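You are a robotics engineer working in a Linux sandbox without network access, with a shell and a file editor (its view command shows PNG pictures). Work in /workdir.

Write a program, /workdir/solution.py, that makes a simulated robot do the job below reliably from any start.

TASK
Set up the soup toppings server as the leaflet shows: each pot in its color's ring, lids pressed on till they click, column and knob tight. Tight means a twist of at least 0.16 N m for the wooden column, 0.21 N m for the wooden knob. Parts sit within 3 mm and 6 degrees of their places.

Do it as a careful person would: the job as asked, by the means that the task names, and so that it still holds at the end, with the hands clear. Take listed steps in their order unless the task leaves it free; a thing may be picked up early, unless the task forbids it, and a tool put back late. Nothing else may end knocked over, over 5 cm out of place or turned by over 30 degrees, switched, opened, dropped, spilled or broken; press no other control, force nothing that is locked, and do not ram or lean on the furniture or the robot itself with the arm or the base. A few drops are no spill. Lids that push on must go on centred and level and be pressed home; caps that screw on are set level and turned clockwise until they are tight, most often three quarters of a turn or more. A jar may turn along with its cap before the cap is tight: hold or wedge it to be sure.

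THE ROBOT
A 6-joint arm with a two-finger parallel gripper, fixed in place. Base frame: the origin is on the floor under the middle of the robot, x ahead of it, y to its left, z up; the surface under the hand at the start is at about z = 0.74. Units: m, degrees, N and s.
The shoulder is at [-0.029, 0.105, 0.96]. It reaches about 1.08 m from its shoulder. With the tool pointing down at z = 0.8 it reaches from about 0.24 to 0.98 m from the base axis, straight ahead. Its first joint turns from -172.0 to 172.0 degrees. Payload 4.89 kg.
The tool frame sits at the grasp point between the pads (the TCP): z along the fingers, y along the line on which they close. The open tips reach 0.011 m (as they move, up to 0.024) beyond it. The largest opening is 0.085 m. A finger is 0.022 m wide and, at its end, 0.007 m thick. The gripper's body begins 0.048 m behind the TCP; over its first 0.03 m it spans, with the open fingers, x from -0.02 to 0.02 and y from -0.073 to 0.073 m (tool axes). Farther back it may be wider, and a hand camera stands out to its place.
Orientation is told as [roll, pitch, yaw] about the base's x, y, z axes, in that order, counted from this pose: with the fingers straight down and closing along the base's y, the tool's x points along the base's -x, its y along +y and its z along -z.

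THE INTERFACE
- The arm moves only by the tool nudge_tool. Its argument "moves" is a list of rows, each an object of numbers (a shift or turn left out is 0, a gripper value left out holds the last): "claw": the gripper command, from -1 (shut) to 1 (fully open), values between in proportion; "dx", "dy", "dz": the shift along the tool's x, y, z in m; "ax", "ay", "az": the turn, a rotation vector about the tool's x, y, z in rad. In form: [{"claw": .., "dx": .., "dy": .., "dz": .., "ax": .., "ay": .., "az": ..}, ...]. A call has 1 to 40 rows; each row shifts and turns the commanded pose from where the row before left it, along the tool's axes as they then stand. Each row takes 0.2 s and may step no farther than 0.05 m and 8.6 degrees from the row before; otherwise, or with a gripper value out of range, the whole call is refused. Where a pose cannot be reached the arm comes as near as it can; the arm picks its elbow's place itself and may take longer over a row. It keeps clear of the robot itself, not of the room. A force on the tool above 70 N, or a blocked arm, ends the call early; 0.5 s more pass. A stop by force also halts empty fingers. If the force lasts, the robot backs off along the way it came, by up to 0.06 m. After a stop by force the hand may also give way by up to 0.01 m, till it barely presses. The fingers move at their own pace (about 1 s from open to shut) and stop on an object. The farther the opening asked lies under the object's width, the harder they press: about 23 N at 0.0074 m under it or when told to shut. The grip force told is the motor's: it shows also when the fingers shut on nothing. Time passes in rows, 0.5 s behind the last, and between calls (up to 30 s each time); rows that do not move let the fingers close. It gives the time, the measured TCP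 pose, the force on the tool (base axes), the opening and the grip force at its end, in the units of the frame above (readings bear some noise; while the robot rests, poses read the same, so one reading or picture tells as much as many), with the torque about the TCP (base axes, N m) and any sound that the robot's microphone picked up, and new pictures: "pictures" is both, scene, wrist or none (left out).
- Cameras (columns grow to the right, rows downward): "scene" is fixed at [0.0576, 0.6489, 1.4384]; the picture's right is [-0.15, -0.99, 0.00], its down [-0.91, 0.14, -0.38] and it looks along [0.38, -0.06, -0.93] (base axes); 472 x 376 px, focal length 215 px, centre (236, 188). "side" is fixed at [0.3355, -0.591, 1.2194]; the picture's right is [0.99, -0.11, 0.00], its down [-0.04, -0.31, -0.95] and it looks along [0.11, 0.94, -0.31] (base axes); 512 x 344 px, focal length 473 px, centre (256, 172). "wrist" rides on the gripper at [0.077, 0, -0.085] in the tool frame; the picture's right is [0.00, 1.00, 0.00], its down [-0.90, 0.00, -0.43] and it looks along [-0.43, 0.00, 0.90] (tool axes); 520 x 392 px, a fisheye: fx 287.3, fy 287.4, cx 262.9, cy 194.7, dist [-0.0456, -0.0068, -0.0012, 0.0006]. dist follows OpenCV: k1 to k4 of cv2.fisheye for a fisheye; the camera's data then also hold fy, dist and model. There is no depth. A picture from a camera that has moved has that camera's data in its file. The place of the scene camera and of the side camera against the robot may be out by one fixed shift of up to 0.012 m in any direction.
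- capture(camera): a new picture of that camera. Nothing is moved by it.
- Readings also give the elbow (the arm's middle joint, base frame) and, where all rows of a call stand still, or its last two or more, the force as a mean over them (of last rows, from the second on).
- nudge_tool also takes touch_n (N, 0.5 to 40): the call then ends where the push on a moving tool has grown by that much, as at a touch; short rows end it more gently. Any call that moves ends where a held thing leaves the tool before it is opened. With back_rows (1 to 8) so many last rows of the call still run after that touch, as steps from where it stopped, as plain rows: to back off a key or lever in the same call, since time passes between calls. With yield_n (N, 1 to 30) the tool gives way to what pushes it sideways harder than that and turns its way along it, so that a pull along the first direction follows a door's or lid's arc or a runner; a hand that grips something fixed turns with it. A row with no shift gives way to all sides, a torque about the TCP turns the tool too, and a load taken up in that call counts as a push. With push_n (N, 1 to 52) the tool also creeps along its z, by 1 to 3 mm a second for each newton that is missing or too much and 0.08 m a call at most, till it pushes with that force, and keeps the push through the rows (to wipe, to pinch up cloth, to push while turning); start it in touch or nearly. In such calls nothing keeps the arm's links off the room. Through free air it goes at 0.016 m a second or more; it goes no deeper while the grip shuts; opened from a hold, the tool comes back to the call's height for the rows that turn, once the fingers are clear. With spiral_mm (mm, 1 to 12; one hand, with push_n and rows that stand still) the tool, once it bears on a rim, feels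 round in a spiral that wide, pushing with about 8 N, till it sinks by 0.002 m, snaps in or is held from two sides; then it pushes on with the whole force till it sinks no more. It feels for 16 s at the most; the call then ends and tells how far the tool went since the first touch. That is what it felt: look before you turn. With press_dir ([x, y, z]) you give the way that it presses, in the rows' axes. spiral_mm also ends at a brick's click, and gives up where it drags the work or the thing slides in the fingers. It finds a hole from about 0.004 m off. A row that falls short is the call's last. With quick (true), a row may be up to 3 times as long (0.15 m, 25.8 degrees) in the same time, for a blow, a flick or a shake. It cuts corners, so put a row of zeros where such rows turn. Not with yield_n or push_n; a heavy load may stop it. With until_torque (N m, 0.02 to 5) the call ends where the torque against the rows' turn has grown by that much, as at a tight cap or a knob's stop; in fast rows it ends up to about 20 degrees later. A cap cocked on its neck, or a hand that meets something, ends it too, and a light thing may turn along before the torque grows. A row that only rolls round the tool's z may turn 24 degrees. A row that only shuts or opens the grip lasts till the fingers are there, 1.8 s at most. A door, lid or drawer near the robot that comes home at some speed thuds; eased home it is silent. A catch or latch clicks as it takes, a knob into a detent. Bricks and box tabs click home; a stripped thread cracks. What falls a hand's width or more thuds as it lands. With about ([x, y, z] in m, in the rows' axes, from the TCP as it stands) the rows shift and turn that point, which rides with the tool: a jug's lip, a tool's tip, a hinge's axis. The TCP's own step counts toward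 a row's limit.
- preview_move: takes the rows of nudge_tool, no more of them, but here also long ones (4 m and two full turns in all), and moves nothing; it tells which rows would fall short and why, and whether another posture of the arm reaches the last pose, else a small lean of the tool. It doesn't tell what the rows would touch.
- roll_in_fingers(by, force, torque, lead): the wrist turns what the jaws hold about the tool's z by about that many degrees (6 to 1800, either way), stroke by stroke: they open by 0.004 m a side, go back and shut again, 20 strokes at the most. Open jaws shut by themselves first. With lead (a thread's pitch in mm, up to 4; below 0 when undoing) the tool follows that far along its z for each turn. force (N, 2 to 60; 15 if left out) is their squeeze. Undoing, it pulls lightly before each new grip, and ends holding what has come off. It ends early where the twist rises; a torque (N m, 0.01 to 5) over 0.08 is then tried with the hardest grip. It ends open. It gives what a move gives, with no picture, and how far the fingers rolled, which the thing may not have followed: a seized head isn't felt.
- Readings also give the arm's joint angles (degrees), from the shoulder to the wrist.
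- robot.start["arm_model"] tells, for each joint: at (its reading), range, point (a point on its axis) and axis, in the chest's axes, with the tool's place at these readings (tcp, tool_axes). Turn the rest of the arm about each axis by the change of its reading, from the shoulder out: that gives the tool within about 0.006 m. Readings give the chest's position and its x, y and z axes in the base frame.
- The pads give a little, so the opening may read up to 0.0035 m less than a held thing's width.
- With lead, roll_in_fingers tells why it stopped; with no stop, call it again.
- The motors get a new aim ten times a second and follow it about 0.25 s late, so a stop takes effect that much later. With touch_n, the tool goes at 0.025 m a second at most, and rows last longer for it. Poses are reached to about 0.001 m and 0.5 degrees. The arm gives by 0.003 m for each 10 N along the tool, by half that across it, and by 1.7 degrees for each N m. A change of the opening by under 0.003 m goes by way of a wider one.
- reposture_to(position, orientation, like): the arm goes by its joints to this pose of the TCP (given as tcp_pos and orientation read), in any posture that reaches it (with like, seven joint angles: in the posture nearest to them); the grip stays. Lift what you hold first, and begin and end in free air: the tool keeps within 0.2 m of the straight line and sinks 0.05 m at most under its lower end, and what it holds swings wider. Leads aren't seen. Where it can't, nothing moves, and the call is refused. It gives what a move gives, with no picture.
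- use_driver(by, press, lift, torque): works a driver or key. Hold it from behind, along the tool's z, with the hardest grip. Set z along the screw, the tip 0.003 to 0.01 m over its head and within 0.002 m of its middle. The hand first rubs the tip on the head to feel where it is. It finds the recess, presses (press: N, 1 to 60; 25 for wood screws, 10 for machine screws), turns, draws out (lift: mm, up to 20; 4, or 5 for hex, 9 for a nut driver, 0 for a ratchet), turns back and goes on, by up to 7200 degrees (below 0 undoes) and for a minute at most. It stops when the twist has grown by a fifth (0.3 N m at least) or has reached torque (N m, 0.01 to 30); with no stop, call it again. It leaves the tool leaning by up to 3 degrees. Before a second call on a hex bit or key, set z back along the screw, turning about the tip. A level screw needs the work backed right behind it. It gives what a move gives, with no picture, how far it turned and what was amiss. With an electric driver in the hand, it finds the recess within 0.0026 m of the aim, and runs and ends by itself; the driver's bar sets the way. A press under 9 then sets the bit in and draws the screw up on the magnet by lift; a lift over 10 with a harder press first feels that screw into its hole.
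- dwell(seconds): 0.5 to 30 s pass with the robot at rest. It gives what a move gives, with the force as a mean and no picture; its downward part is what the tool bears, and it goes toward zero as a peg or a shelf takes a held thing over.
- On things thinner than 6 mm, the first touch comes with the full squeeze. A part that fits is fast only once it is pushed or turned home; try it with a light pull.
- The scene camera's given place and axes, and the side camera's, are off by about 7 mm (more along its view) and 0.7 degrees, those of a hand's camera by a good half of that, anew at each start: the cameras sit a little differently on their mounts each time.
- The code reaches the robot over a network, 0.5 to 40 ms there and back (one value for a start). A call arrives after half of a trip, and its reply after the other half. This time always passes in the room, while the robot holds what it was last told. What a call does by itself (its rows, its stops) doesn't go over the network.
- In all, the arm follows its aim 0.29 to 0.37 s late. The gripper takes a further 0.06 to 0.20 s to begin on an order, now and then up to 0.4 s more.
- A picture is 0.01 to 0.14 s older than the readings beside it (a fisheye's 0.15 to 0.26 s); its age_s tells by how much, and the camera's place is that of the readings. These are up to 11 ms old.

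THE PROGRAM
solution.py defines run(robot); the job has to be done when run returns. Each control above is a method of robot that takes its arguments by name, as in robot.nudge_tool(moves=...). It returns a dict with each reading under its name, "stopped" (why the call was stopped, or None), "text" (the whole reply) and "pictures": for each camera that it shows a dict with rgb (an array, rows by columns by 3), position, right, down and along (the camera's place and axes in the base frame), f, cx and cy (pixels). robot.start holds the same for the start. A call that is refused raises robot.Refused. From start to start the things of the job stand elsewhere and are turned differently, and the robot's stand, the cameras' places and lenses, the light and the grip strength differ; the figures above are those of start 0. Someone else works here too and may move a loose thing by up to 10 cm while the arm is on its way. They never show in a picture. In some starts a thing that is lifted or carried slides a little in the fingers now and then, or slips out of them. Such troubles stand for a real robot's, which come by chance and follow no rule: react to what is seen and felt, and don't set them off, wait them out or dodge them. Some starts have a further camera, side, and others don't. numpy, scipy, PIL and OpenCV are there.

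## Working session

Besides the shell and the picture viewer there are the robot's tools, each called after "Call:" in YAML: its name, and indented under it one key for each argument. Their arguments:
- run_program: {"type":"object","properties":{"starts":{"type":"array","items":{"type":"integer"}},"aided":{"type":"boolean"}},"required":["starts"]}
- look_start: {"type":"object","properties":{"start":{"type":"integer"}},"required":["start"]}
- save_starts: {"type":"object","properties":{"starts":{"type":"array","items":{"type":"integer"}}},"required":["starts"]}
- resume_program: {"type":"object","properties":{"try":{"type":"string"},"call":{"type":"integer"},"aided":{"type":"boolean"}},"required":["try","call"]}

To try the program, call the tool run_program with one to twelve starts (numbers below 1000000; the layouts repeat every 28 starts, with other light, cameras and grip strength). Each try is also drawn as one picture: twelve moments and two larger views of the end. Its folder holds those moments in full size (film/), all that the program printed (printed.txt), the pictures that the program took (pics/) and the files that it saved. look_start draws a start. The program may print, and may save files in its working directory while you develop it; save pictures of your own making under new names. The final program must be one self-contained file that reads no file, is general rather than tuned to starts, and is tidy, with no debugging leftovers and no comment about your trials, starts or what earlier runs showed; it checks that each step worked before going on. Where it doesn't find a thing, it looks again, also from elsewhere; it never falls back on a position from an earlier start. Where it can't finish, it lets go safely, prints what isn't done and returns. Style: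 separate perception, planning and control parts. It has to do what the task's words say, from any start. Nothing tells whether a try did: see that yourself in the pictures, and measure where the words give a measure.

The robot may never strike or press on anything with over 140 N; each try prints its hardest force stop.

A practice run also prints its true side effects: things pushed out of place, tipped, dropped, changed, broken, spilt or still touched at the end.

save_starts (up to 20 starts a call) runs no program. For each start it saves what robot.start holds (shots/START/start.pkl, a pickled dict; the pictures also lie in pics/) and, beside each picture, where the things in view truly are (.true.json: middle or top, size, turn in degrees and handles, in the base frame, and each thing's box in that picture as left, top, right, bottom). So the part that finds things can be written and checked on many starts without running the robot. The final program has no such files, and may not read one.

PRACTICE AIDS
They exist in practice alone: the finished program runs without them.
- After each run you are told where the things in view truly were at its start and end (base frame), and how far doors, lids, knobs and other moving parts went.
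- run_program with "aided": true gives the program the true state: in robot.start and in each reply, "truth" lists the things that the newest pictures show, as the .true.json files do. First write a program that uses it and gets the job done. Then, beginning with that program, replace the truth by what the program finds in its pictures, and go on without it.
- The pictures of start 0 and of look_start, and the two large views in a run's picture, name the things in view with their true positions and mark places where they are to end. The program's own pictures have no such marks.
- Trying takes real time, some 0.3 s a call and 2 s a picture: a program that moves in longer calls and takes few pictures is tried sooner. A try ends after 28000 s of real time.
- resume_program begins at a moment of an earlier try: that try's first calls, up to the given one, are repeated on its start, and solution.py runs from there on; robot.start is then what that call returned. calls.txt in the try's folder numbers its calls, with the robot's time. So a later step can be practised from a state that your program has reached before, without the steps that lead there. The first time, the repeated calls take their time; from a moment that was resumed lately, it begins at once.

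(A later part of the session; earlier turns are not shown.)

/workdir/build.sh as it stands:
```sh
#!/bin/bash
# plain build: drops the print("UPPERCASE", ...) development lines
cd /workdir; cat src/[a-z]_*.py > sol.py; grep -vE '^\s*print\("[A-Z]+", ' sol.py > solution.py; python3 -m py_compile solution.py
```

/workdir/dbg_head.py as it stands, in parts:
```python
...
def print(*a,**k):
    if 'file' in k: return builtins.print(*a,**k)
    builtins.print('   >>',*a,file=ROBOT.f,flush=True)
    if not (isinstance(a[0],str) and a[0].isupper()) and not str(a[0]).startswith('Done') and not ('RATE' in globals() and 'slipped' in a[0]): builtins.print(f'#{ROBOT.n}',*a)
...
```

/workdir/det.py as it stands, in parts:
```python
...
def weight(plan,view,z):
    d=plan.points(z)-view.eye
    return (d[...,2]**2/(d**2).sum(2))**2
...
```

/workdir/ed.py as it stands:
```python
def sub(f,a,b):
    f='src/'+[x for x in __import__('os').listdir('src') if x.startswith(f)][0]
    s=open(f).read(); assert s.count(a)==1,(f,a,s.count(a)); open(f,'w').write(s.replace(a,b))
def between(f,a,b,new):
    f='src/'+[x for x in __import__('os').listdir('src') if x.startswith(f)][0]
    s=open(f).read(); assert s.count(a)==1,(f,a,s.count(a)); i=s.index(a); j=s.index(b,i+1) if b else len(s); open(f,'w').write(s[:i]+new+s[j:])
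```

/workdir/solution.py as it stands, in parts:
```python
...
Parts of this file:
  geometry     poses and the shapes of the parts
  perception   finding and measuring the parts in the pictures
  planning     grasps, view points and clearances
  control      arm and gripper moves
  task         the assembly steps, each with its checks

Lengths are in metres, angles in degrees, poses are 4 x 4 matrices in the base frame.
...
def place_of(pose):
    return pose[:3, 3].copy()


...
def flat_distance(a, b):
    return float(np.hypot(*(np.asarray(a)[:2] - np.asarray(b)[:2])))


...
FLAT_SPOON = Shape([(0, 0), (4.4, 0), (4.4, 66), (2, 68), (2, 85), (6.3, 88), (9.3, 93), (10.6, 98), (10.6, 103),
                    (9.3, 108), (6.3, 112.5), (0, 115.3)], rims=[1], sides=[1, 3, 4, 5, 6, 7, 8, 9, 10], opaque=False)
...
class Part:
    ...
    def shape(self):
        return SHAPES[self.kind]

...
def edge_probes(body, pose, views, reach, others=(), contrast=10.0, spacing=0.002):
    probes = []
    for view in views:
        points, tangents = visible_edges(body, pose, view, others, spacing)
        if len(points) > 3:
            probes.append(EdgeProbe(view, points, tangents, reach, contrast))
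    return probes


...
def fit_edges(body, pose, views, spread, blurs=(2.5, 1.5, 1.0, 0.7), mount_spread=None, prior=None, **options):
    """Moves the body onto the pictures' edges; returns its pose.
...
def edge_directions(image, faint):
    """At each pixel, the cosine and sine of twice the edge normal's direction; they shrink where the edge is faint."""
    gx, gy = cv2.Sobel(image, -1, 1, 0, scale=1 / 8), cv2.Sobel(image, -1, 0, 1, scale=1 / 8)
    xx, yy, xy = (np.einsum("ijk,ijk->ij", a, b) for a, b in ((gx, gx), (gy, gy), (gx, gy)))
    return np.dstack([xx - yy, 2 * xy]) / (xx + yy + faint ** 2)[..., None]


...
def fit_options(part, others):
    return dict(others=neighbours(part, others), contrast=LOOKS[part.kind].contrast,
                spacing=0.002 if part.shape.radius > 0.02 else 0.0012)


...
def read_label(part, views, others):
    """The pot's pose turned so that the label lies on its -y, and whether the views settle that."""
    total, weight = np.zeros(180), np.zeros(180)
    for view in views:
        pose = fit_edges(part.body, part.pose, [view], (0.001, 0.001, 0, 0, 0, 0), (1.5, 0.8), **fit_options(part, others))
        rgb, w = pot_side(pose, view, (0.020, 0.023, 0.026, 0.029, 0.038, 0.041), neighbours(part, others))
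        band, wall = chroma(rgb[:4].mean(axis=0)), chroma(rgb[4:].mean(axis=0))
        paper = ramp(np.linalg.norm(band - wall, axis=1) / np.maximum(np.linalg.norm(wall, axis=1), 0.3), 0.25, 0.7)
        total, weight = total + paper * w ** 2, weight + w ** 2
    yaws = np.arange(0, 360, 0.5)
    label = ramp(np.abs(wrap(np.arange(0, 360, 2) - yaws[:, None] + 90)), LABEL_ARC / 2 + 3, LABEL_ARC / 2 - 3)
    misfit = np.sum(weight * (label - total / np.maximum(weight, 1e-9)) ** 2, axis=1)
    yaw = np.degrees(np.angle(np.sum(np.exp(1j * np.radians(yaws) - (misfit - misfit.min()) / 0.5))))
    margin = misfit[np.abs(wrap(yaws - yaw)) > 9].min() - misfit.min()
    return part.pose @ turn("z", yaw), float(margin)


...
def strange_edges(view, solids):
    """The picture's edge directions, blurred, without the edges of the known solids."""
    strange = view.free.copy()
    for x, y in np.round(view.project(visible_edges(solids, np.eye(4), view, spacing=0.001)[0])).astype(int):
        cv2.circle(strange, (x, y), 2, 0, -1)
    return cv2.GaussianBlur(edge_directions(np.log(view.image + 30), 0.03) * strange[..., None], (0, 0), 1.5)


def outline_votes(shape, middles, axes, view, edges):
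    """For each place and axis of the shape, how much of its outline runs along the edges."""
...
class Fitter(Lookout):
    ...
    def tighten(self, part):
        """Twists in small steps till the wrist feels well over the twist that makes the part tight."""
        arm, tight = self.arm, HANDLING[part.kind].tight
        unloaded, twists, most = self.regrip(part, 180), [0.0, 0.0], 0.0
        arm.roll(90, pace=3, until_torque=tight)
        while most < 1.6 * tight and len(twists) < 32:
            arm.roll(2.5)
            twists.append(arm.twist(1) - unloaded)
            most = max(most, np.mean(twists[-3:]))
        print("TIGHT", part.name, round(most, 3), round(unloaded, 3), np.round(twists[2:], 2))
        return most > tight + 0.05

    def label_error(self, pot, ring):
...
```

View /workdir/runs/025_start48/film.png

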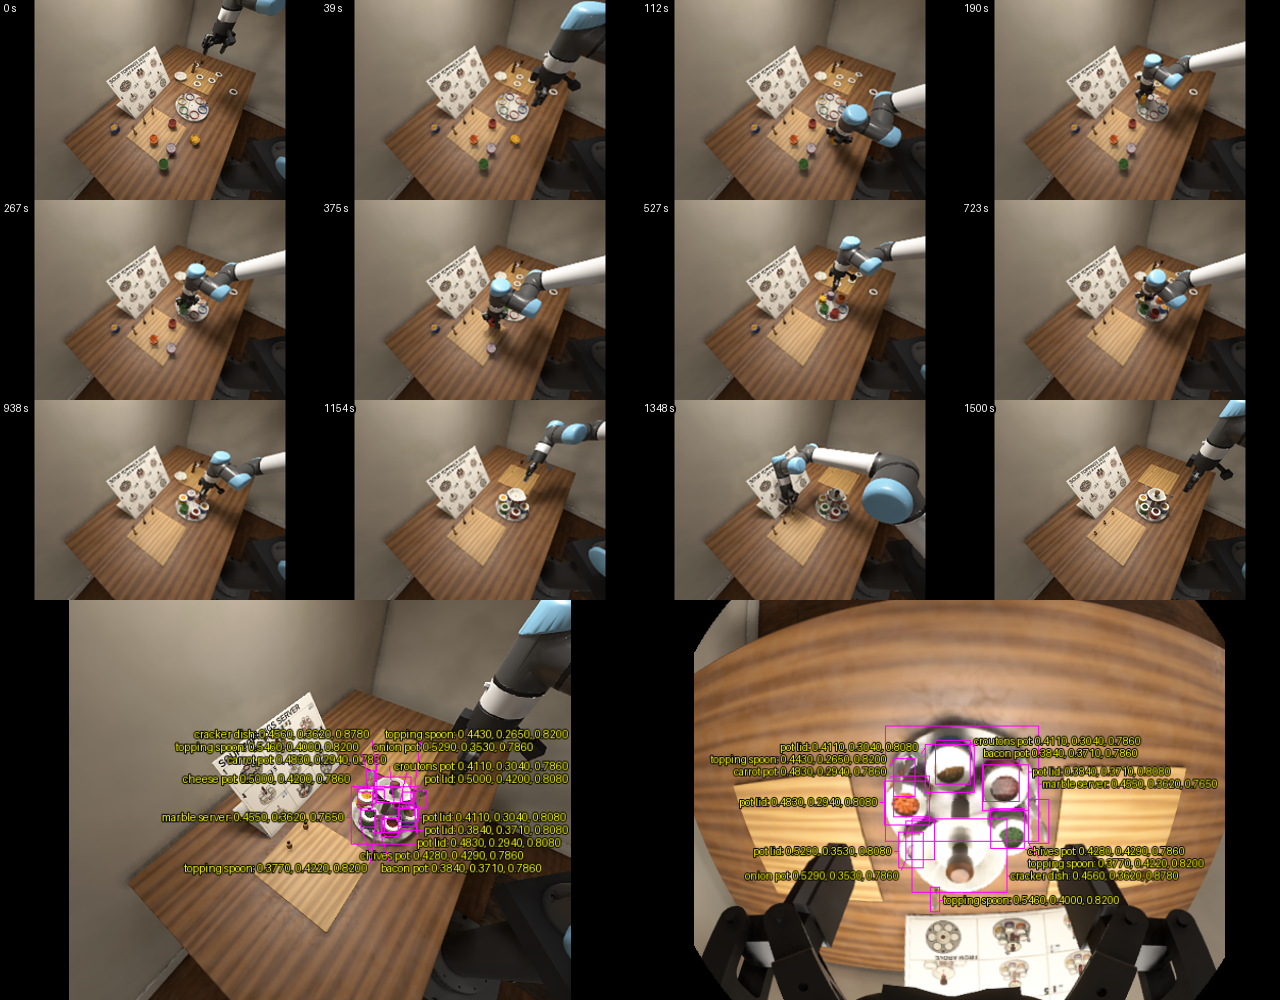

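```bash
cd /workdir; ls -la runs/025_start4[3-9]/film.png runs/025_start50/film.png; ls runs/024_start36 | head; cat runs/024_start36/printed.txt | head; python3 -c "
import cv2; print(cv2.imread('runs/025_start48/film.png').shape)"; grep TIGHT runs/02[035]_start*/trace.txt | cut -c6-260
```

```text
-rw-r--r-- 1 agent agent 1536787 Jan  1  1970 runs/025_start43/film.png
-rw-r--r-- 1 agent agent 1298073 Jan  1  1970 runs/025_start44/film.png
-rw-r--r-- 1 agent agent 1580200 Jan  1  1970 runs/025_start45/film.png
-rw-r--r-- 1 agent agent 1479602 Jan  1  1970 runs/025_start46/film.png
-rw-r--r-- 1 agent agent 1269530 Jan  1  1970 runs/025_start47/film.png
-rw-r--r-- 1 agent agent 1356194 Jan  1  1970 runs/025_start48/film.png
-rw-r--r-- 1 agent agent 1474235 Jan  1  1970 runs/025_start49/film.png
-rw-r--r-- 1 agent agent 1394860 Jan  1  1970 runs/025_start50/film.png
calls.txt
film.png
printed.txt
solution.py
[0.0627, 0.7421, 0.8308] 0.0496
(1000, 1280, 3)
020_start27/trace.txt:   >> TIGHT column 0.262 0.005 [0.22 0.22 0.2  0.16 0.12 0.14 0.1  0.14 0.18 0.26 0.24 0.24 0.3 ]
020_start27/trace.txt:   >> TIGHT knob 0.323 0.0 [0.22 0.24 0.27 0.3  0.32 0.27 0.38 0.27 0.18 0.25 0.23 0.19 0.16 0.17
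020_start29/trace.txt:   >> TIGHT column 0.295 -0.015 [0.22 0.22 0.29 0.26 0.34]
020_start29/trace.txt:   >> TIGHT knob 0.365 -0.005 [0.24 0.29 0.32 0.3  0.29 0.28 0.32 0.38 0.38]
020_start30/trace.txt:   >> TIGHT column 0.262 0.015 [0.2  0.24 0.24 0.28 0.26]
020_start30/trace.txt:   >> TIGHT knob 0.372 -0.015 [0.24 0.22 0.2  0.26 0.32 0.34 0.2  0.36 0.36 0.38]
020_start31/trace.txt:   >> TIGHT column 0.26 0.01 [0.21 0.23 0.22 0.29 0.27]
020_start31/trace.txt:   >> TIGHT knob 0.345 0.025 [0.2  0.22 0.24 0.2  0.12 0.   0.12 0.22 0.26 0.2  0.22 0.3  0.34 0.32
020_start32/trace.txt:   >> TIGHT column 0.277 0.01 [0.19 0.21 0.27 0.26 0.3 ]
020_start32/trace.txt:   >> TIGHT knob 0.338 -0.035 [0.24 0.28 0.28 0.32 0.32 0.32 0.34 0.34 0.32 0.32 0.28 0.24 0.16 0.2
020_start33/trace.txt:   >> TIGHT column 0.297 0.03 [0.27 0.31 0.31]
020_start33/trace.txt:   >> TIGHT knob 0.347 0.0 [0.21 0.23 0.22 0.29 0.33 0.35 0.36]
020_start34/trace.txt:   >> TIGHT column 0.268 -0.005 [0.22 0.24 0.29 0.28]
020_start34/trace.txt:   >> TIGHT knob 0.347 0.02 [0.23 0.19 0.21 0.24 0.26 0.24 0.21 0.3  0.31 0.35 0.38]
023_start35/trace.txt:   >> TIGHT column 0.262 0.005 [0.2  0.22 0.22 0.28 0.28]
023_start35/trace.txt:   >> TIGHT knob 0.338 -0.015 [0.24 0.26 0.3  0.29 0.32 0.29 0.24 0.18 0.29 0.38 0.36]
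023_start37/trace.txt:   >> TIGHT column 0.278 -0.015 [0.18 0.24 0.29 0.3 ]
023_start37/trace.txt:   >> TIGHT knob 0.338 -0.005 [0.22 0.28 0.28 0.24 0.2  0.16 0.16 0.16 0.28 0.3  0.24 0.32 0.32 0.38]
023_start38/trace.txt:   >> TIGHT column 0.273 0.02 [0.3  0.25 0.27]
023_start38/trace.txt:   >> TIGHT knob 0.337 0.01 [0.24 0.22 0.25 0.31 0.3  0.34 0.37]
023_start39/trace.txt:   >> TIGHT column 0.28 -0.01 [0.21 0.2  0.23 0.3  0.31]
023_start39/trace.txt:   >> TIGHT knob 0.36 -0.02 [0.22 0.29 0.28 0.27 0.33 0.35 0.4 ]
023_start40/trace.txt:   >> TIGHT column 0.295 -0.025 [0.24 0.18 0.26 0.29 0.34]
023_start40/trace.txt:   >> TIGHT knob 0.367 0.01 [0.18 0.22 0.25 0.22 0.26 0.3  0.26 0.3  0.3  0.32 0.36 0.42]
023_start41/trace.txt:   >> TIGHT column 0.26 -0.03 [0.19 0.21 0.24 0.24 0.3 ]
023_start41/trace.txt:   >> TIGHT knob 0.368 -0.025 [0.24 0.29 0.28 0.24 0.31 0.3  0.32 0.34 0.2  0.28 0.22 0.14 0.22 0.34
023_start42/trace.txt:   >> TIGHT column 0.288 -0.015 [0.2  0.18 0.28 0.26 0.32]
023_start42/trace.txt:   >> TIGHT knob 0.345 0.015 [0.2  0.27 0.26 0.26 0.3  0.27 0.32 0.32 0.36 0.36]
025_start43/trace.txt:   >> TIGHT column 0.265 0.015 [0.12 0.22 0.22 0.27 0.3 ]
025_start43/trace.txt:   >> TIGHT knob 0.35 0.0 [0.18 0.2  0.25 0.26 0.13 0.25 0.3  0.32 0.34 0.39]
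025_start44/trace.txt:   >> TIGHT column 0.258 -0.015 [0.22 0.3  0.26]
025_start44/trace.txt:   >> TIGHT knob 0.34 0.0 [0.2  0.25 0.29 0.32 0.19 0.29 0.34 0.33 0.35]
025_start45/trace.txt:   >> TIGHT column 0.303 -0.02 [0.31 0.6 ]
025_start45/trace.txt:   >> TIGHT knob 0.353 0.02 [0.09 0.21 0.21 0.26 0.3  0.3  0.29 0.36 0.34 0.36]
025_start46/trace.txt:   >> TIGHT column 0.263 0.0 [0.24 0.19 0.23 0.27 0.29]
025_start46/trace.txt:   >> TIGHT knob 0.347 0.01 [0.24 0.25 0.27 0.28 0.3  0.31 0.31 0.34 0.33 0.33 0.32 0.32 0.26 0.19
025_start47/trace.txt:   >> TIGHT column 0.28 -0.02 [0.22 0.25 0.26 0.33]
025_start47/trace.txt:   >> TIGHT knob 0.363 -0.01 [0.22 0.23 0.31 0.24 0.25 0.34 0.36 0.39]
025_start48/trace.txt:   >> TIGHT column 0.277 0.0 [0.2  0.2  0.19 0.16 0.16 0.22 0.25 0.26 0.32]
025_start48/trace.txt:   >> TIGHT knob 0.352 -0.025 [0.24 0.18 0.32 0.36 0.3  0.32 0.32 0.32 0.36 0.38]
025_start49/trace.txt:   >> TIGHT column 0.262 -0.005 [0.26 0.26 0.26]
025_start49/trace.txt:   >> TIGHT knob 0.345 -0.005 [0.18 0.2  0.2  0.2  0.1  0.12 0.22 0.26 0.16 0.26 0.3  0.28 0.3  0.3
025_start50/trace.txt:   >> TIGHT column 0.27 0.01 [0.2  0.22 0.23 0.26 0.21 0.19 0.11 0.27 0.28 0.26]
025_start50/trace.txt:   >> TIGHT knob 0.338 0.025 [0.2  0.2  0.22 0.22 0.22 0.25 0.2  0.1  0.02 0.12 0.26 0.28 0.32 0.3
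```

```bash
cd /workdir; ./build.sh; awk 'length>120 {print FILENAME": "FNR": "$0}' solution.py; python3 -m pyflakes solution.py 2>&1 | head; python3 - <<'E'
import ast,re,collections
s=open('/workdir/solution.py').read(); t=ast.parse(s)
words=collections.Counter(re.findall(r'\w+',s))
for n in ast.walk(t):
    if isinstance(n,(ast.FunctionDef,ast.ClassDef)) and words[n.name]==1: print('unused',n.name)
for n in t.body:
    if isinstance(n,ast.Assign):
        for x in ast.walk(n.targets[0]):
            if isinstance(x,ast.Name) and words[x.id]==1: print('unused',x.id)
for n in ast.walk(t):
    if isinstance(n,ast.FunctionDef):
        st={x.id for x in ast.walk(n) if isinstance(x,ast.Name) and isinstance(x.ctx,ast.Store)}|{a.arg for a in n.args.args}
        ld={x.id for x in ast.walk(n) if isinstance(x,ast.Name) and isinstance(x.ctx,ast.Load)}
        u=[x for x in st-ld if not x.startswith('_') and x!='self']
        if u: print(n.name,u)
E
cat src/g_kinematics.py; cat variant.py; cat tr.sh pr.sh
```

```text
solution.py: 825:         straight, diagonal = cv2.split(sum(edge_directions(values, 0.06) * weight[..., None] for values, weight in laid))
solution.py: 904:         points = np.array([[point + inset * np.array(inward), point - inset * np.array(inward)] for point, inward in marks])
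solution.py: 965:     "column": Look(dark_wood, dark_wood, [(h, (0, 0.01), (0.018, 0.032)) for h in (0.015, 0.04, 0.065, 0.09)], lying=dark_wood),
solution.py: 966:     "spoon": Look(dark_wood, plainness, [(h, (0, 0.007), (0.012, 0.022)) for h in (0.004, 0.012)], lying=greyness, match=0.28),
solution.py: 1026:     return [(shape, pose) for shape, pose in solids if flat_distance(place_of(pose), part.middle) < reach + shape.radius]
solution.py: 1051:         leaning = [fit_edges(part.body, p, views, (0.008, 0.008, 0.005, 8, 8, 0), blurs[:2], **options) for p in leaning]
solution.py: 1164:         pose = fit_edges(part.body, part.pose, [view], (0.001, 0.001, 0, 0, 0, 0), (1.5, 0.8), **fit_options(part, others))
solution.py: 1452:             score[some] += outline_votes(FLAT_SPOON if part.kind == "spoon" else shape, middles[some], axes[some], view, edges) * rows[some, 6]
python3.13: No module named pyflakes
unused run


# ======================================================================================
# Planning: reach
# ======================================================================================

POINTING_DOWN = frame(axes=np.diag([-1.0, 1.0, -1.0]))


def tool_pose(position, yaw, pitch=0.0, roll=0.0):
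    """A tool pose that points down, then leans about its own y (pitch) and x (roll).

    With pitch 0 the hand camera stands behind the TCP and looks along the yaw.
    """
    return frame(position) @ turn("z", yaw) @ POINTING_DOWN @ turn("y", pitch) @ turn("x", roll)


class Kinematics:
    """The arm's build, taken from the robot's own model. The methods take one pose or an array of them."""

    def __init__(self, start):
        model = start["arm_model"]
        chest = frame(start["chest position"], np.array(start["chest axes"]).T)
        points, axes = apply(chest, model["point"]), np.array(model["axis"]) @ chest[:3, :3].T
        across = axes[1]
        self.origin = np.r_[points[0, :2], points[1, 2]]
        self.length = sum(np.linalg.norm(np.cross(points[b] - points[a], across)) for a, b in ((1, 3), (3, 4)))
        self.offset = (points[5] - self.origin) @ across
        self.side = (points[5] - points[4]) @ across
        self.link = abs((points[6] - points[5]) @ axes[5])
        self.hand = (apply(chest, model["tcp"]) - points[5]) @ axes[6]
        self.roll_limit = min(np.abs(model["range"][6])) - 8

    def wrist(self, poses):
        """The wrist's three joints, from the hand back to the forearm."""
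        z = poses[..., :3, 2]
        centre = poses[..., :3, 3] - self.hand * z
        x, y, _ = np.moveaxis(centre - self.origin, -1, 0)
        pan = np.arctan2(y, x) - np.arcsin(self.offset / np.maximum(np.hypot(x, y), abs(self.offset)))
        across = np.stack([-np.sin(pan), np.cos(pan), 0 * pan], axis=-1)
        middle = centre - self.link * unit(np.cross(z, across))
        return centre, middle, middle - self.side * across

    def roll(self, poses):
        """The last joint's angle."""
        centre, middle, _ = self.wrist(poses)
        x, y = (np.sum(poses[..., :3, i] * (centre - middle), axis=-1) for i in (0, 1))
        return np.degrees(np.arctan2(y, -x))

    def spare(self, poses):
        """How far the arm is from being stretched out or folded."""
        span = np.sqrt(np.sum((self.wrist(poses)[2] - self.origin) ** 2, axis=-1) - (self.offset - self.side) ** 2)
        return np.minimum(self.length - span, span - 0.2)

    def reaches(self, poses, spare=0.012):
        return (self.spare(poses) >= spare) & (np.abs(self.roll(poses)) <= self.roll_limit)

    def drawn_in(self, pose, by=0.0):
        """The pose drawn toward the robot by so much, and then in or out till it is within reach; the roll stays."""
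        inward = unit((self.origin - place_of(pose)) * (1, 1, 0))
        poses = (moved(pose, (by + extra / 100) * inward) for extra in sorted(range(-20, 30), key=abs))
        near = next((p for p in poses if self.spare(p) >= 0.012), pose)
        return near @ turn("z", wrap(self.roll(pose) - self.roll(near)))

    def line(self, a, b, step, twist):
        """The poses from a to b in even steps, with the wrist rolling the way that its joint allows."""
        span, rolls = place_of(b) - place_of(a), (self.roll(a), self.roll(b))
        lean = Rotation.from_matrix(swing(a[:3, 2], b[:3, 2])).as_rotvec()
        count = int(np.ceil(max(np.linalg.norm(span) / step, 1)))
        count = max(count, int(np.hypot(rolls[1] - rolls[0], np.degrees(np.linalg.norm(lean))) / twist))
        while True:
            shares = np.linspace(0, 1, count + 1)[:, None]
            poses = np.tile(a, (count + 1, 1, 1))
            poses[:, :3, 3] += shares * span
            poses[:, :3, :3] = Rotation.from_rotvec(shares * lean).as_matrix() @ a[:3, :3]
            missing = np.radians(np.linspace(*rolls, count + 1) - self.roll(poses))
            poses[:, :3, :3] = poses[:, :3, :3] @ Rotation.from_rotvec(missing[:, None] * UP).as_matrix()
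            turns = Rotation.from_matrix(poses[:, :3, :3])
            if np.degrees((turns[:-1].inv() * turns[1:]).magnitude().max()) <= twist:
                return poses
            count += 1

import os, resource
RNG=np.random.default_rng(int(time.time()*1000)%100000)
DROPS=[]
_bring=Fitter.bring_in
def _bring_in(self,seat):
    """Lets the part go on the way to the server, as a slip would."""
    if DROPS and DROPS[-1] is self.held:
        DROPS.pop(); a=self.arm; h=HANDLING[self.held.kind]
        goal=raised(self.scene.server@seat,h.entry+HOVER)@inverse(self.hold)
        corners=self.planner.route(a.pose,goal,a.opening,self.held,self.hold)
        way=np.concatenate([a.kinematics.line(p,q,0.04,8.0)[1:] for p,q in zip([a.pose]+corners,corners)])
        near=[i for i,p in enumerate(way) if flat_distance(place_of(p@self.hold),place_of(self.scene.server))<NEAR and flat_distance(place_of(p),place_of(goal))>0.005]
        k=int(RNG.choice(near or [len(way)-1]))
        rows=[]
        for i,ch in enumerate(np.linalg.inv(np.r_[[a.pose],way[:-1]])@way):
            rows.append(dict(zip(("dx","dy","dz","ax","ay","az"),map(float,np.r_[place_of(ch),Rotation.from_matrix(ch[:3,:3]).as_rotvec()]))))
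        rows[max(k-1,0)]['claw']=a.claw(h.width+0.012)
        a.carrying=False
        a.run_rows(rows[:k+3])
        print('Dropped',self.held.name,f'{k}/{len(rows)}',f'r={flat_distance(place_of(way[k]@self.hold),place_of(self.scene.server)):.2f}')
        raise Dropped('test')
    return _bring(self,seat)
Fitter.bring_in=_bring_in
_install=Fitter.install
def _safe(self,part,seat):
    if RNG.random()<RATE[part.kind] and not part.placed and not DROPS: DROPS.append(part)
    try: _install(self,part,seat)
    except Trouble as t:
        print('Gave up:',t); DROPS.clear(); self.stand_clear(); part.placed=True
        if 'seen' in str(t): part.pose=shift(0,0,0)
        raise GaveUp()
class GaveUp(Exception): pass
Fitter.install=_safe
def _steps(self):
    def ring_of(pot): return RING_PLACES[list(HUES).index(pot.colour)]
    done=[]
    def safely(f):
        try: f(); return True
        except GaveUp: return False
    def pots():
        for _ in range(6):
            pot=self.easiest('pot',ring_of)
            if safely(lambda:self.install(pot,ring_of(pot))): done.append(pot)
    def lids():
        for pot in done[:LIDS]:
            seat=inverse(self.scene.server)@raised(pot.pose,LID_SEAT)
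            safely(lambda:self.install(self.easiest('lid',lambda _:seat),seat))
    def stack():
        all(safely(lambda:self.stack(k)) for k in ('column','dish','knob'))
    def spoons():
        for socket in SOCKET_PLACES: safely(lambda:self.install(self.easiest("spoon", lambda _: socket), socket))
    return [_all_steps(self)[0],('pots',pots),('lids',lids),('stack',stack),('spoons',spoons)]
_all_steps=Assembly.steps
Assembly.steps=_steps
def _sweeps(self): yield self.sweep(35,0.96)
Lookout.sweeps=_sweeps
#!/bin/bash
# tr.sh run_start from to : compact trace
awk -v a=$2 -v b=$3 '/^#/{n=substr($1,2)+0} n>=a&&n<=b' runs/$1/trace.txt | sed -E "s/ t[0-9.]+ W[0-9]+ / /; s/[a-z_]+>([a-z_]+>[a-z_]+>[a-z_]+) /\1 /; s/, /,/g; s/\{'([a-z_]+)': ([0-9.]+)\}/\1=\2/; s/stopped in row/row/; s/ +/ /g; s/>move//; s/ r[0-9]+ / /" | cut -c1-${4:-190}
#!/bin/bash
# pr.sh run_start from to [width] : printed lines with call numbers
awk '/^#/{n=substr($1,2)+0} />>/&&n>='$2'&&n<='$3'{print n, $0}' runs/$1/trace.txt | sed 's/np.float[0-9]*//g; s/array//g; s/, dtype=float32//g; s/   >> //; s/  */ /g' | grep -v " LYING\| SERVER\| HOLDS" | cut -c1-${4:-170}
```

```bash
cd /workdir; python3 - <<'E'
from ed import *
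sub('e_','''        straight, diagonal = cv2.split(sum(edge_directions(values, 0.06) * weight[..., None] for values, weight in laid))
''','''        directions = sum(edge_directions(values, 0.06) * weight[..., None] for values, weight in laid)
        straight, diagonal = cv2.split(directions)
''')
sub('e_','''        points = np.array([[point + inset * np.array(inward), point - inset * np.array(inward)] for point, inward in marks])
''','''        points = np.array([[point + side * inset * np.array(inward) for side in (1, -1)] for point, inward in marks])
''')
sub('e_','''0.065, 0.09)], lying=dark_wood),''','''0.065, 0.09)],
                   lying=dark_wood),''')
sub('e_','''(0.004, 0.012)], lying=greyness, match=0.28),''','''(0.004, 0.012)],
                  lying=greyness, match=0.28),''')
sub('e_','''    return [(shape, pose) for shape, pose in solids if flat_distance(place_of(pose), part.middle) < reach + shape.radius]
''','''    return [(shape, pose) for shape, pose in solids
            if flat_distance(place_of(pose), part.middle) < reach + shape.radius]
''')
sub('e_','''        leaning = [fit_edges(part.body, p, views, (0.008, 0.008, 0.005, 8, 8, 0), blurs[:2], **options) for p in leaning]
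''','''        leaning = [fit_edges(part.body, pose, views, (0.008, 0.008, 0.005, 8, 8, 0), blurs[:2], **options)
                   for pose in leaning]
''')
sub('e_','''    total, weight = np.zeros(180), np.zeros(180)
    for view in views:
        pose = fit_edges(part.body, part.pose, [view], (0.001, 0.001, 0, 0, 0, 0), (1.5, 0.8), **fit_options(part, others))
''','''    total, weight, options = np.zeros(180), np.zeros(180), fit_options(part, others)
    for view in views:
        pose = fit_edges(part.body, part.pose, [view], (0.001, 0.001, 0, 0, 0, 0), (1.5, 0.8), **options)
''')
sub('f_','''    for view in views:
        edges = strange_edges(view, others)''','''    outline = FLAT_SPOON if part.kind == "spoon" else shape
    for view in views:
        edges = strange_edges(view, others)''')
sub('f_','''outline_votes(FLAT_SPOON if part.kind == "spoon" else shape, middles[some]''','''outline_votes(outline, middles[some]''')
sub('a_','''  geometry     poses and the shapes of the parts
  perception   finding and measuring the parts in the pictures
  planning     grasps, view points and clearances
  control      arm and gripper moves
  task         the assembly steps, each with its checks
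''','''  geometry     poses, the shapes of the parts, and what is known of the scene
  perception   finding and measuring the things in the pictures
  planning     reach, grips, view points and routes
  control      arm and gripper moves
  task         looking round, handling the parts, and the leaflet's steps, each with its checks
''')
E
./build.sh; awk 'length>120' solution.py | wc -l
```

```text
0
```

```bash
cd /workdir; python3 - <<'E'
from ed import *
sub('m_','''        return most > tight + 0.05
''','''        print(f"The {part.name} took a twist of {most:.2f} N m.")
        return most > tight + 0.05
''')
E
./build.sh; cp solution.py plain_026.py; tail -22 solution.py
```

```text
        except Trouble:
            self.arm.carrying = False
            self.sink(shift(z=self.scene.table))
        if self.held:
            self.let_go(self.arm.pose @ self.hold)
        self.travel(self.high_pose(0.42, self.bearing_of(place_of(self.scene.server))))


def run(robot):
    job = Assembly(Arm(robot))
    steps = job.steps()
    for done, (name, step) in enumerate(steps):
        try:
            step()
        except (Trouble, robot.Refused) as trouble:
            print(f"Stopped: {trouble}. Not done: {', '.join(name for name, _ in steps[done:])}.")
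            break
        print(f"Done: {name}.")
    try:
        job.stand_clear()
    except (Trouble, robot.Refused) as trouble:
        print(f"The hand could not be taken clear: {trouble}.")
```

Call:
run_program:
  starts: [51,52,53,54,64,65]

```text
start 51: the program ran to its end; ended at 1310 s after 733 calls; force stops 0; side effects: none; picture: runs/026_start51/film.png
truly, at the start (base frame, m): marble server middle [0.331, 0.454, 0.765], turned 37.0 degrees; cheese pot middle [0.173, 0.697, 0.772], turned -45.0 degrees; chives pot middle [0.079, 0.874, 0.764], turned -70.0 degrees; bacon pot middle [0.073, 0.55, 0.764], turned 21.0 degrees; croutons pot middle [0.167, 0.592, 0.772], turned 0.0 degrees; carrot pot middle [0.178, 0.927, 0.764], turned -90.0 degrees; onion pot middle [-0.008, 0.718, 0.769], turned -96.0 degrees; topping spoon middle [0.184, 0.827, 0.806], turned -45.0 degrees; topping spoon middle [0.244, 0.767, 0.806], turned -45.0 degrees; topping spoon middle [0.304, 0.707, 0.806], turned -45.0 degrees; cracker dish middle [0.591, 0.41, 0.759], turned 32.0 degrees; pot lid middle [0.381, 0.205, 0.746], turned 168.0 degrees; pot lid middle [0.793, 0.468, 0.746], turned 177.0 degrees; pot lid middle [0.564, 0.256, 0.754], turned -134.0 degrees; pot lid middle [0.478, 0.335, 0.754], turned 161.0 degrees; pot lid middle [0.665, 0.188, 0.754], turned 128.0 degrees
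truly, at the end (base frame, m): marble server middle [0.331, 0.454, 0.765], turned 37.0 degrees; cheese pot middle [0.388, 0.499, 0.786], turned 40.0 degrees; chives pot middle [0.322, 0.526, 0.786], turned 36.0 degrees; bacon pot middle [0.264, 0.482, 0.786], turned 37.0 degrees; croutons pot middle [0.273, 0.41, 0.786], turned 44.0 degrees; carrot pot middle [0.341, 0.381, 0.786], turned 36.0 degrees; onion pot middle [0.399, 0.426, 0.786], turned 33.0 degrees; topping spoon middle [0.428, 0.466, 0.82], turned 38.0 degrees; topping spoon middle [0.294, 0.364, 0.82], turned 36.0 degrees; topping spoon middle [0.272, 0.532, 0.82], turned 35.0 degrees; cracker dish middle [0.331, 0.453, 0.878], turned 41.0 degrees; pot lid middle [0.264, 0.482, 0.808], turned -158.0 degrees; pot lid middle [0.322, 0.526, 0.808], turned 173.0 degrees; pot lid middle [0.341, 0.381, 0.808], turned -107.0 degrees; pot lid middle [0.388, 0.499, 0.808], turned 171.0 degrees; pot lid middle [0.399, 0.426, 0.808], turned 156.0 degrees
Done: finding the parts.
The yellow pot slipped out of the fingers; looking for it.
Done: the pots in their rings.
Done: the lids on the pots.
The column took a twist of 0.26 N m.
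Done: the column.
Done: the dish.
The knob took a twist of 0.34 N m.
Done: the knob.
The spoon does not sit right; taking it again.
The spoon is not where it was; looking for it.
Done: the spoons in their sockets.

start 52: the program ran to its end; ended at 1471 s after 1004 calls; force stops 0; side effects: none; picture: runs/026_start52/film.png
truly, at the start (base frame, m): marble server middle [0.516, 0.417, 0.765], turned -45.0 degrees; cheese pot middle [0.296, 0.605, 0.772], turned 77.0 degrees; chives pot middle [0.446, 0.718, 0.768], turned 1.0 degrees; bacon pot middle [0.138, 0.529, 0.764], turned -22.0 degrees; croutons pot middle [0.242, 0.708, 0.772], turned 156.0 degrees; carrot pot middle [0.124, 0.738, 0.764], turned 67.0 degrees; onion pot middle [0.288, 0.499, 0.772], turned 25.0 degrees; topping spoon middle [0.325, 0.757, 0.806], turned -45.0 degrees; topping spoon middle [0.385, 0.697, 0.806], turned -45.0 degrees; topping spoon middle [0.445, 0.636, 0.806], turned -45.0 degrees; cracker dish middle [0.688, -0.026, 0.751], turned -47.0 degrees; pot lid middle [0.296, 0.352, 0.746], turned 146.0 degrees; pot lid middle [0.639, 0.068, 0.75], turned -105.0 degrees; pot lid middle [0.443, 0.217, 0.746], turned -136.0 degrees; pot lid middle [0.714, 0.132, 0.754], turned 68.0 degrees; pot lid middle [0.841, 0.36, 0.746], turned -32.0 degrees
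truly, at the end (base frame, m): marble server middle [0.516, 0.417, 0.765], turned -45.0 degrees; cheese pot middle [0.568, 0.365, 0.786], turned -46.0 degrees; chives pot middle [0.587, 0.435, 0.786], turned -47.0 degrees; bacon pot middle [0.535, 0.488, 0.786], turned -44.0 degrees; croutons pot middle [0.465, 0.468, 0.786], turned -44.0 degrees; carrot pot middle [0.445, 0.397, 0.786], turned -44.0 degrees; onion pot middle [0.497, 0.346, 0.786], turned -48.0 degrees; topping spoon middle [0.421, 0.443, 0.82], turned -52.0 degrees; topping spoon middle [0.585, 0.487, 0.82], turned -44.0 degrees; topping spoon middle [0.523, 0.645, 0.748], turned 81.0 degrees; cracker dish middle [0.517, 0.417, 0.878], turned -6.0 degrees; pot lid middle [0.465, 0.468, 0.808], turned 141.0 degrees; pot lid middle [0.568, 0.365, 0.808], turned -100.0 degrees; pot lid middle [0.535, 0.488, 0.808], turned -111.0 degrees; pot lid middle [0.497, 0.346, 0.808], turned 81.0 degrees; pot lid middle [0.445, 0.397, 0.808], turned -17.0 degrees
Done: finding the parts.
The red pot is not where it was; looking for it.
Done: the pots in their rings.
Done: the lids on the pots.
The column took a twist of 0.28 N m.
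Done: the column.
Done: the dish.
The knob took a twist of 0.35 N m.
Done: the knob.
The spoon does not go in; taking it anew.
Stopped: the spoon does not go into a holder. Not done: the spoons in their sockets.

start 53: the program ran to its end; ended at 1068 s after 602 calls; force stops 0; side effects: none; picture: runs/026_start53/film.png
truly, at the start (base frame, m): marble server middle [0.46, 0.427, 0.765], turned -48.0 degrees; cheese pot middle [0.173, 0.685, 0.772], turned -4.0 degrees; chives pot middle [0.296, 0.309, 0.764], turned -32.0 degrees; bacon pot middle [0.093, 0.57, 0.77], turned 86.0 degrees; croutons pot middle [0.254, 0.486, 0.772], turned 82.0 degrees; carrot pot middle [0.139, 0.455, 0.764], turned -73.0 degrees; onion pot middle [0.148, 0.803, 0.764], turned -40.0 degrees; topping spoon middle [0.254, 0.757, 0.806], turned -45.0 degrees; topping spoon middle [0.315, 0.697, 0.806], turned -45.0 degrees; topping spoon middle [0.375, 0.636, 0.806], turned -45.0 degrees; cracker dish middle [0.391, 0.211, 0.751], turned 132.0 degrees; pot lid middle [0.525, 0.204, 0.754], turned -45.0 degrees; pot lid middle [0.698, 0.122, 0.754], turned 154.0 degrees; pot lid middle [0.578, 0.019, 0.746], turned -74.0 degrees; pot lid middle [0.641, 0.223, 0.754], turned 124.0 degrees; pot lid middle [0.433, 0.038, 0.746], turned -145.0 degrees
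truly, at the end (base frame, m): marble server middle [0.46, 0.427, 0.765], turned -48.0 degrees; cheese pot middle [0.509, 0.373, 0.786], turned -47.0 degrees; chives pot middle [0.531, 0.444, 0.786], turned -46.0 degrees; bacon pot middle [0.482, 0.497, 0.786], turned -49.0 degrees; croutons pot middle [0.41, 0.482, 0.786], turned -44.0 degrees; carrot pot middle [0.388, 0.411, 0.786], turned -48.0 degrees; onion pot middle [0.437, 0.358, 0.786], turned -46.0 degrees; topping spoon middle [0.367, 0.456, 0.82], turned -46.0 degrees; topping spoon middle [0.533, 0.493, 0.82], turned -47.0 degrees; topping spoon middle [0.482, 0.331, 0.82], turned -46.0 degrees; cracker dish middle [0.46, 0.427, 0.878], turned 136.0 degrees; pot lid middle [0.482, 0.497, 0.808], turned -13.0 degrees; pot lid middle [0.388, 0.411, 0.808], turned -174.0 degrees; pot lid middle [0.41, 0.482, 0.808], turned -71.0 degrees; pot lid middle [0.509, 0.373, 0.808], turned 87.0 degrees; pot lid middle [0.531, 0.444, 0.808], turned -102.0 degrees
Done: finding the parts.
The green pot is not where it was; looking for it.
Done: the pots in their rings.
Done: the lids on the pots.
The column took a twist of 0.27 N m.
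Done: the column.
Done: the dish.
The knob took a twist of 0.34 N m.
Done: the knob.
Done: the spoons in their sockets.

start 54: the program ran to its end; ended at 1327 s after 685 calls; force stops 0; side effects: none; picture: runs/026_start54/film.png
truly, at the start (base frame, m): marble server middle [0.544, 0.543, 0.765], turned 132.0 degrees; cheese pot middle [0.322, 0.564, 0.772], turned -88.0 degrees; chives pot middle [0.393, 0.913, 0.764], turned -165.0 degrees; bacon pot middle [0.381, 0.349, 0.764], turned 13.0 degrees; croutons pot middle [0.375, 0.636, 0.772], turned -45.0 degrees; carrot pot middle [0.16, 0.787, 0.764], turned 74.0 degrees; onion pot middle [0.224, 0.491, 0.764], turned 94.0 degrees; topping spoon middle [0.325, 0.827, 0.806], turned -45.0 degrees; topping spoon middle [0.385, 0.767, 0.806], turned -45.0 degrees; topping spoon middle [0.445, 0.707, 0.806], turned -45.0 degrees; cracker dish middle [0.839, 0.401, 0.755], turned -133.0 degrees; pot lid middle [0.6, 0.311, 0.754], turned -14.0 degrees; pot lid middle [0.449, 0.268, 0.746], turned 88.0 degrees; pot lid middle [0.54, 0.186, 0.746], turned 68.0 degrees; pot lid middle [0.916, 0.245, 0.75], turned 171.0 degrees; pot lid middle [0.713, 0.267, 0.754], turned -45.0 degrees
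truly, at the end (base frame, m): marble server middle [0.543, 0.543, 0.765], turned 132.0 degrees; cheese pot middle [0.496, 0.597, 0.786], turned 131.0 degrees; chives pot middle [0.472, 0.528, 0.786], turned 129.0 degrees; bacon pot middle [0.52, 0.473, 0.786], turned 130.0 degrees; croutons pot middle [0.593, 0.488, 0.786], turned 132.0 degrees; carrot pot middle [0.615, 0.558, 0.786], turned 134.0 degrees; onion pot middle [0.566, 0.611, 0.786], turned 132.0 degrees; topping spoon middle [0.636, 0.512, 0.82], turned 133.0 degrees; topping spoon middle [0.523, 0.639, 0.82], turned 133.0 degrees; topping spoon middle [0.47, 0.477, 0.82], turned 132.0 degrees; cracker dish middle [0.543, 0.542, 0.878], turned -129.0 degrees; pot lid middle [0.52, 0.473, 0.808], turned 8.0 degrees; pot lid middle [0.593, 0.488, 0.808], turned 99.0 degrees; pot lid middle [0.566, 0.611, 0.808], turned 99.0 degrees; pot lid middle [0.615, 0.558, 0.808], turned 152.0 degrees; pot lid middle [0.472, 0.528, 0.808], turned -22.0 degrees
Done: finding the parts.
Done: the pots in their rings.
Done: the lids on the pots.
The column took a twist of 0.26 N m.
Done: the column.
Done: the dish.
The knob slipped out of the fingers; looking for it.
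The knob took a twist of 0.36 N m.
Done: the knob.
Done: the spoons in their sockets.

start 64: the program ran to its end; ended at 1703 s after 916 calls; force stops 0; side effects: none; picture: runs/026_start64/film.png
truly, at the start (base frame, m): marble server middle [0.464, 0.424, 0.765], turned -31.0 degrees; cheese pot middle [0.179, 0.68, 0.772], turned 114.0 degrees; chives pot middle [0.063, 0.742, 0.764], turned -71.0 degrees; bacon pot middle [0.243, 0.342, 0.764], turned -14.0 degrees; croutons pot middle [0.257, 0.611, 0.772], turned -97.0 degrees; carrot pot middle [0.243, 0.835, 0.768], turned -105.0 degrees; onion pot middle [0.377, 0.791, 0.764], turned 84.0 degrees; topping spoon middle [0.255, 0.757, 0.806], turned -45.0 degrees; topping spoon middle [0.315, 0.696, 0.806], turned -45.0 degrees; topping spoon middle [0.375, 0.636, 0.806], turned -45.0 degrees; cracker dish middle [0.698, 0.32, 0.759], turned 132.0 degrees; pot lid middle [0.623, 0.06, 0.754], turned -49.0 degrees; pot lid middle [0.319, 0.235, 0.746], turned -171.0 degrees; pot lid middle [0.742, 0.027, 0.746], turned -19.0 degrees; pot lid middle [0.58, 0.259, 0.754], turned -45.0 degrees; pot lid middle [0.69, 0.136, 0.754], turned -175.0 degrees
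truly, at the end (base frame, m): marble server middle [0.464, 0.424, 0.765], turned -31.0 degrees; cheese pot middle [0.526, 0.385, 0.786], turned -32.0 degrees; chives pot middle [0.528, 0.459, 0.786], turned -33.0 degrees; bacon pot middle [0.465, 0.497, 0.786], turned -31.0 degrees; croutons pot middle [0.401, 0.463, 0.786], turned -29.0 degrees; carrot pot middle [0.399, 0.389, 0.786], turned -30.0 degrees; onion pot middle [0.461, 0.352, 0.786], turned -29.0 degrees; topping spoon middle [0.365, 0.427, 0.82], turned -30.0 degrees; topping spoon middle [0.515, 0.507, 0.82], turned -31.0 degrees; topping spoon middle [0.527, 0.331, 0.783], turned 179.0 degrees; cracker dish middle [0.464, 0.424, 0.878], turned 150.0 degrees; pot lid middle [0.461, 0.352, 0.808], turned -19.0 degrees; pot lid middle [0.465, 0.497, 0.808], turned -143.0 degrees; pot lid middle [0.399, 0.389, 0.808], turned 51.0 degrees; pot lid middle [0.528, 0.459, 0.808], turned -17.0 degrees; pot lid middle [0.401, 0.463, 0.808], turned -126.0 degrees
Done: finding the parts.
Done: the pots in their rings.
The lid is not where it was; looking for it.
Done: the lids on the pots.
The column took a twist of 0.34 N m.
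Done: the column.
Done: the dish.
The knob took a twist of 0.34 N m.
Done: the knob.
The spoon does not sit right; taking it again.
The spoon is not where it was; looking for it.
Stopped: the spoon is not to be seen. Not done: the spoons in their sockets.

start 65: the program ran to its end; ended at 1107 s after 667 calls; force stops 0; side effects: none; picture: runs/026_start65/film.png
truly, at the start (base frame, m): marble server middle [0.427, 0.593, 0.765], turned -45.0 degrees; cheese pot middle [0.218, 0.857, 0.772], turned 72.0 degrees; chives pot middle [0.327, 0.74, 0.772], turned -33.0 degrees; bacon pot middle [0.253, 0.531, 0.764], turned -52.0 degrees; croutons pot middle [0.115, 0.883, 0.772], turned 62.0 degrees; carrot pot middle [0.359, 0.959, 0.764], turned 33.0 degrees; onion pot middle [0.174, 0.778, 0.772], turned 92.0 degrees; topping spoon middle [0.219, 0.933, 0.806], turned -45.0 degrees; topping spoon middle [0.279, 0.873, 0.806], turned -45.0 degrees; topping spoon middle [0.339, 0.813, 0.806], turned -45.0 degrees; cracker dish middle [0.804, 0.535, 0.751], turned -63.0 degrees; pot lid middle [0.499, 0.396, 0.754], turned 56.0 degrees; pot lid middle [0.56, 0.279, 0.754], turned 80.0 degrees; pot lid middle [0.809, 0.362, 0.751], turned 19.0 degrees; pot lid middle [0.648, 0.349, 0.754], turned -50.0 degrees; pot lid middle [0.408, 0.257, 0.746], turned 104.0 degrees
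truly, at the end (base frame, m): marble server middle [0.427, 0.593, 0.765], turned -45.0 degrees; cheese pot middle [0.479, 0.541, 0.786], turned -44.0 degrees; chives pot middle [0.497, 0.612, 0.786], turned -44.0 degrees; bacon pot middle [0.445, 0.664, 0.786], turned -46.0 degrees; croutons pot middle [0.374, 0.645, 0.786], turned -44.0 degrees; carrot pot middle [0.356, 0.574, 0.786], turned -46.0 degrees; onion pot middle [0.407, 0.523, 0.786], turned -44.0 degrees; topping spoon middle [0.453, 0.498, 0.82], turned -44.0 degrees; topping spoon middle [0.497, 0.662, 0.82], turned -44.0 degrees; topping spoon middle [0.333, 0.618, 0.82], turned -44.0 degrees; cracker dish middle [0.427, 0.592, 0.878], turned -49.0 degrees; pot lid middle [0.497, 0.612, 0.808], turned 61.0 degrees; pot lid middle [0.445, 0.664, 0.808], turned 122.0 degrees; pot lid middle [0.356, 0.574, 0.808], turned 3.0 degrees; pot lid middle [0.407, 0.523, 0.808], turned -27.0 degrees; pot lid middle [0.479, 0.541, 0.808], turned 79.0 degrees
Done: finding the parts.
Done: the pots in their rings.
Done: the lids on the pots.
The column took a twist of 0.26 N m.
Done: the column.
Done: the dish.
The knob took a twist of 0.34 N m.
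Done: the knob.
Done: the spoons in their sockets.
```

```bash
cd /workdir; ls runs/026_start52; ls runs/026_start52/pics | tail -30 | tr '\n' ' '; echo; sed -n '560,600p' runs/026_start52/calls.txt | cut -c1-260
```

```text
calls.txt
film
film.png
pics
printed.txt
solution.py
709_wrist.json 709_wrist.png 711_wrist.json 711_wrist.png 720_wrist.json 720_wrist.png 727_wrist.json 727_wrist.png 729_wrist.json 729_wrist.png 731_wrist.json 731_wrist.png 733_wrist.json 733_wrist.png 742_wrist.json 742_wrist.png 753_wrist.json 753_wrist.png 755_wrist.json 755_wrist.png 757_wrist.json 757_wrist.png 759_wrist.json 759_wrist.png 768_wrist.json 768_wrist.png 868_wrist.json 868_wrist.png 978_wrist.json 978_wrist.png 
560 904.3 s nudge_tool
561 905.1 s nudge_tool
562 908.5 s nudge_tool
563 909.8 s nudge_tool
564 910.6 s nudge_tool
565 912.1 s nudge_tool
566 913.0 s nudge_tool
567 914.6 s nudge_tool
568 918.2 s nudge_tool
569 919.4 s nudge_tool
570 920.8 s nudge_tool
571 922.3 s nudge_tool
572 923.8 s nudge_tool
573 927.2 s nudge_tool
574 928.1 s nudge_tool
575 930.3 s nudge_tool
576 931.2 s nudge_tool
577 932.1 s nudge_tool
578 933.0 s nudge_tool
579 934.2 s dwell
580 936.2 s nudge_tool
581 939.9 s nudge_tool
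582 941.9 s nudge_tool
583 945.5 s nudge_tool
584 946.6 s nudge_tool
585 947.6 s dwell
586 949.1 s nudge_tool
587 949.9 s nudge_tool
588 953.6 s nudge_tool
589 955.1 s nudge_tool
590 958.8 s nudge_tool
591 959.8 s nudge_tool
592 960.8 s dwell
593 962.3 s nudge_tool
594 963.2 s nudge_tool
595 966.8 s nudge_tool
596 968.4 s nudge_tool
597 972.0 s nudge_tool
598 973.1 s nudge_tool
599 973.9 s nudge_tool
600 974.9 s dwell
```

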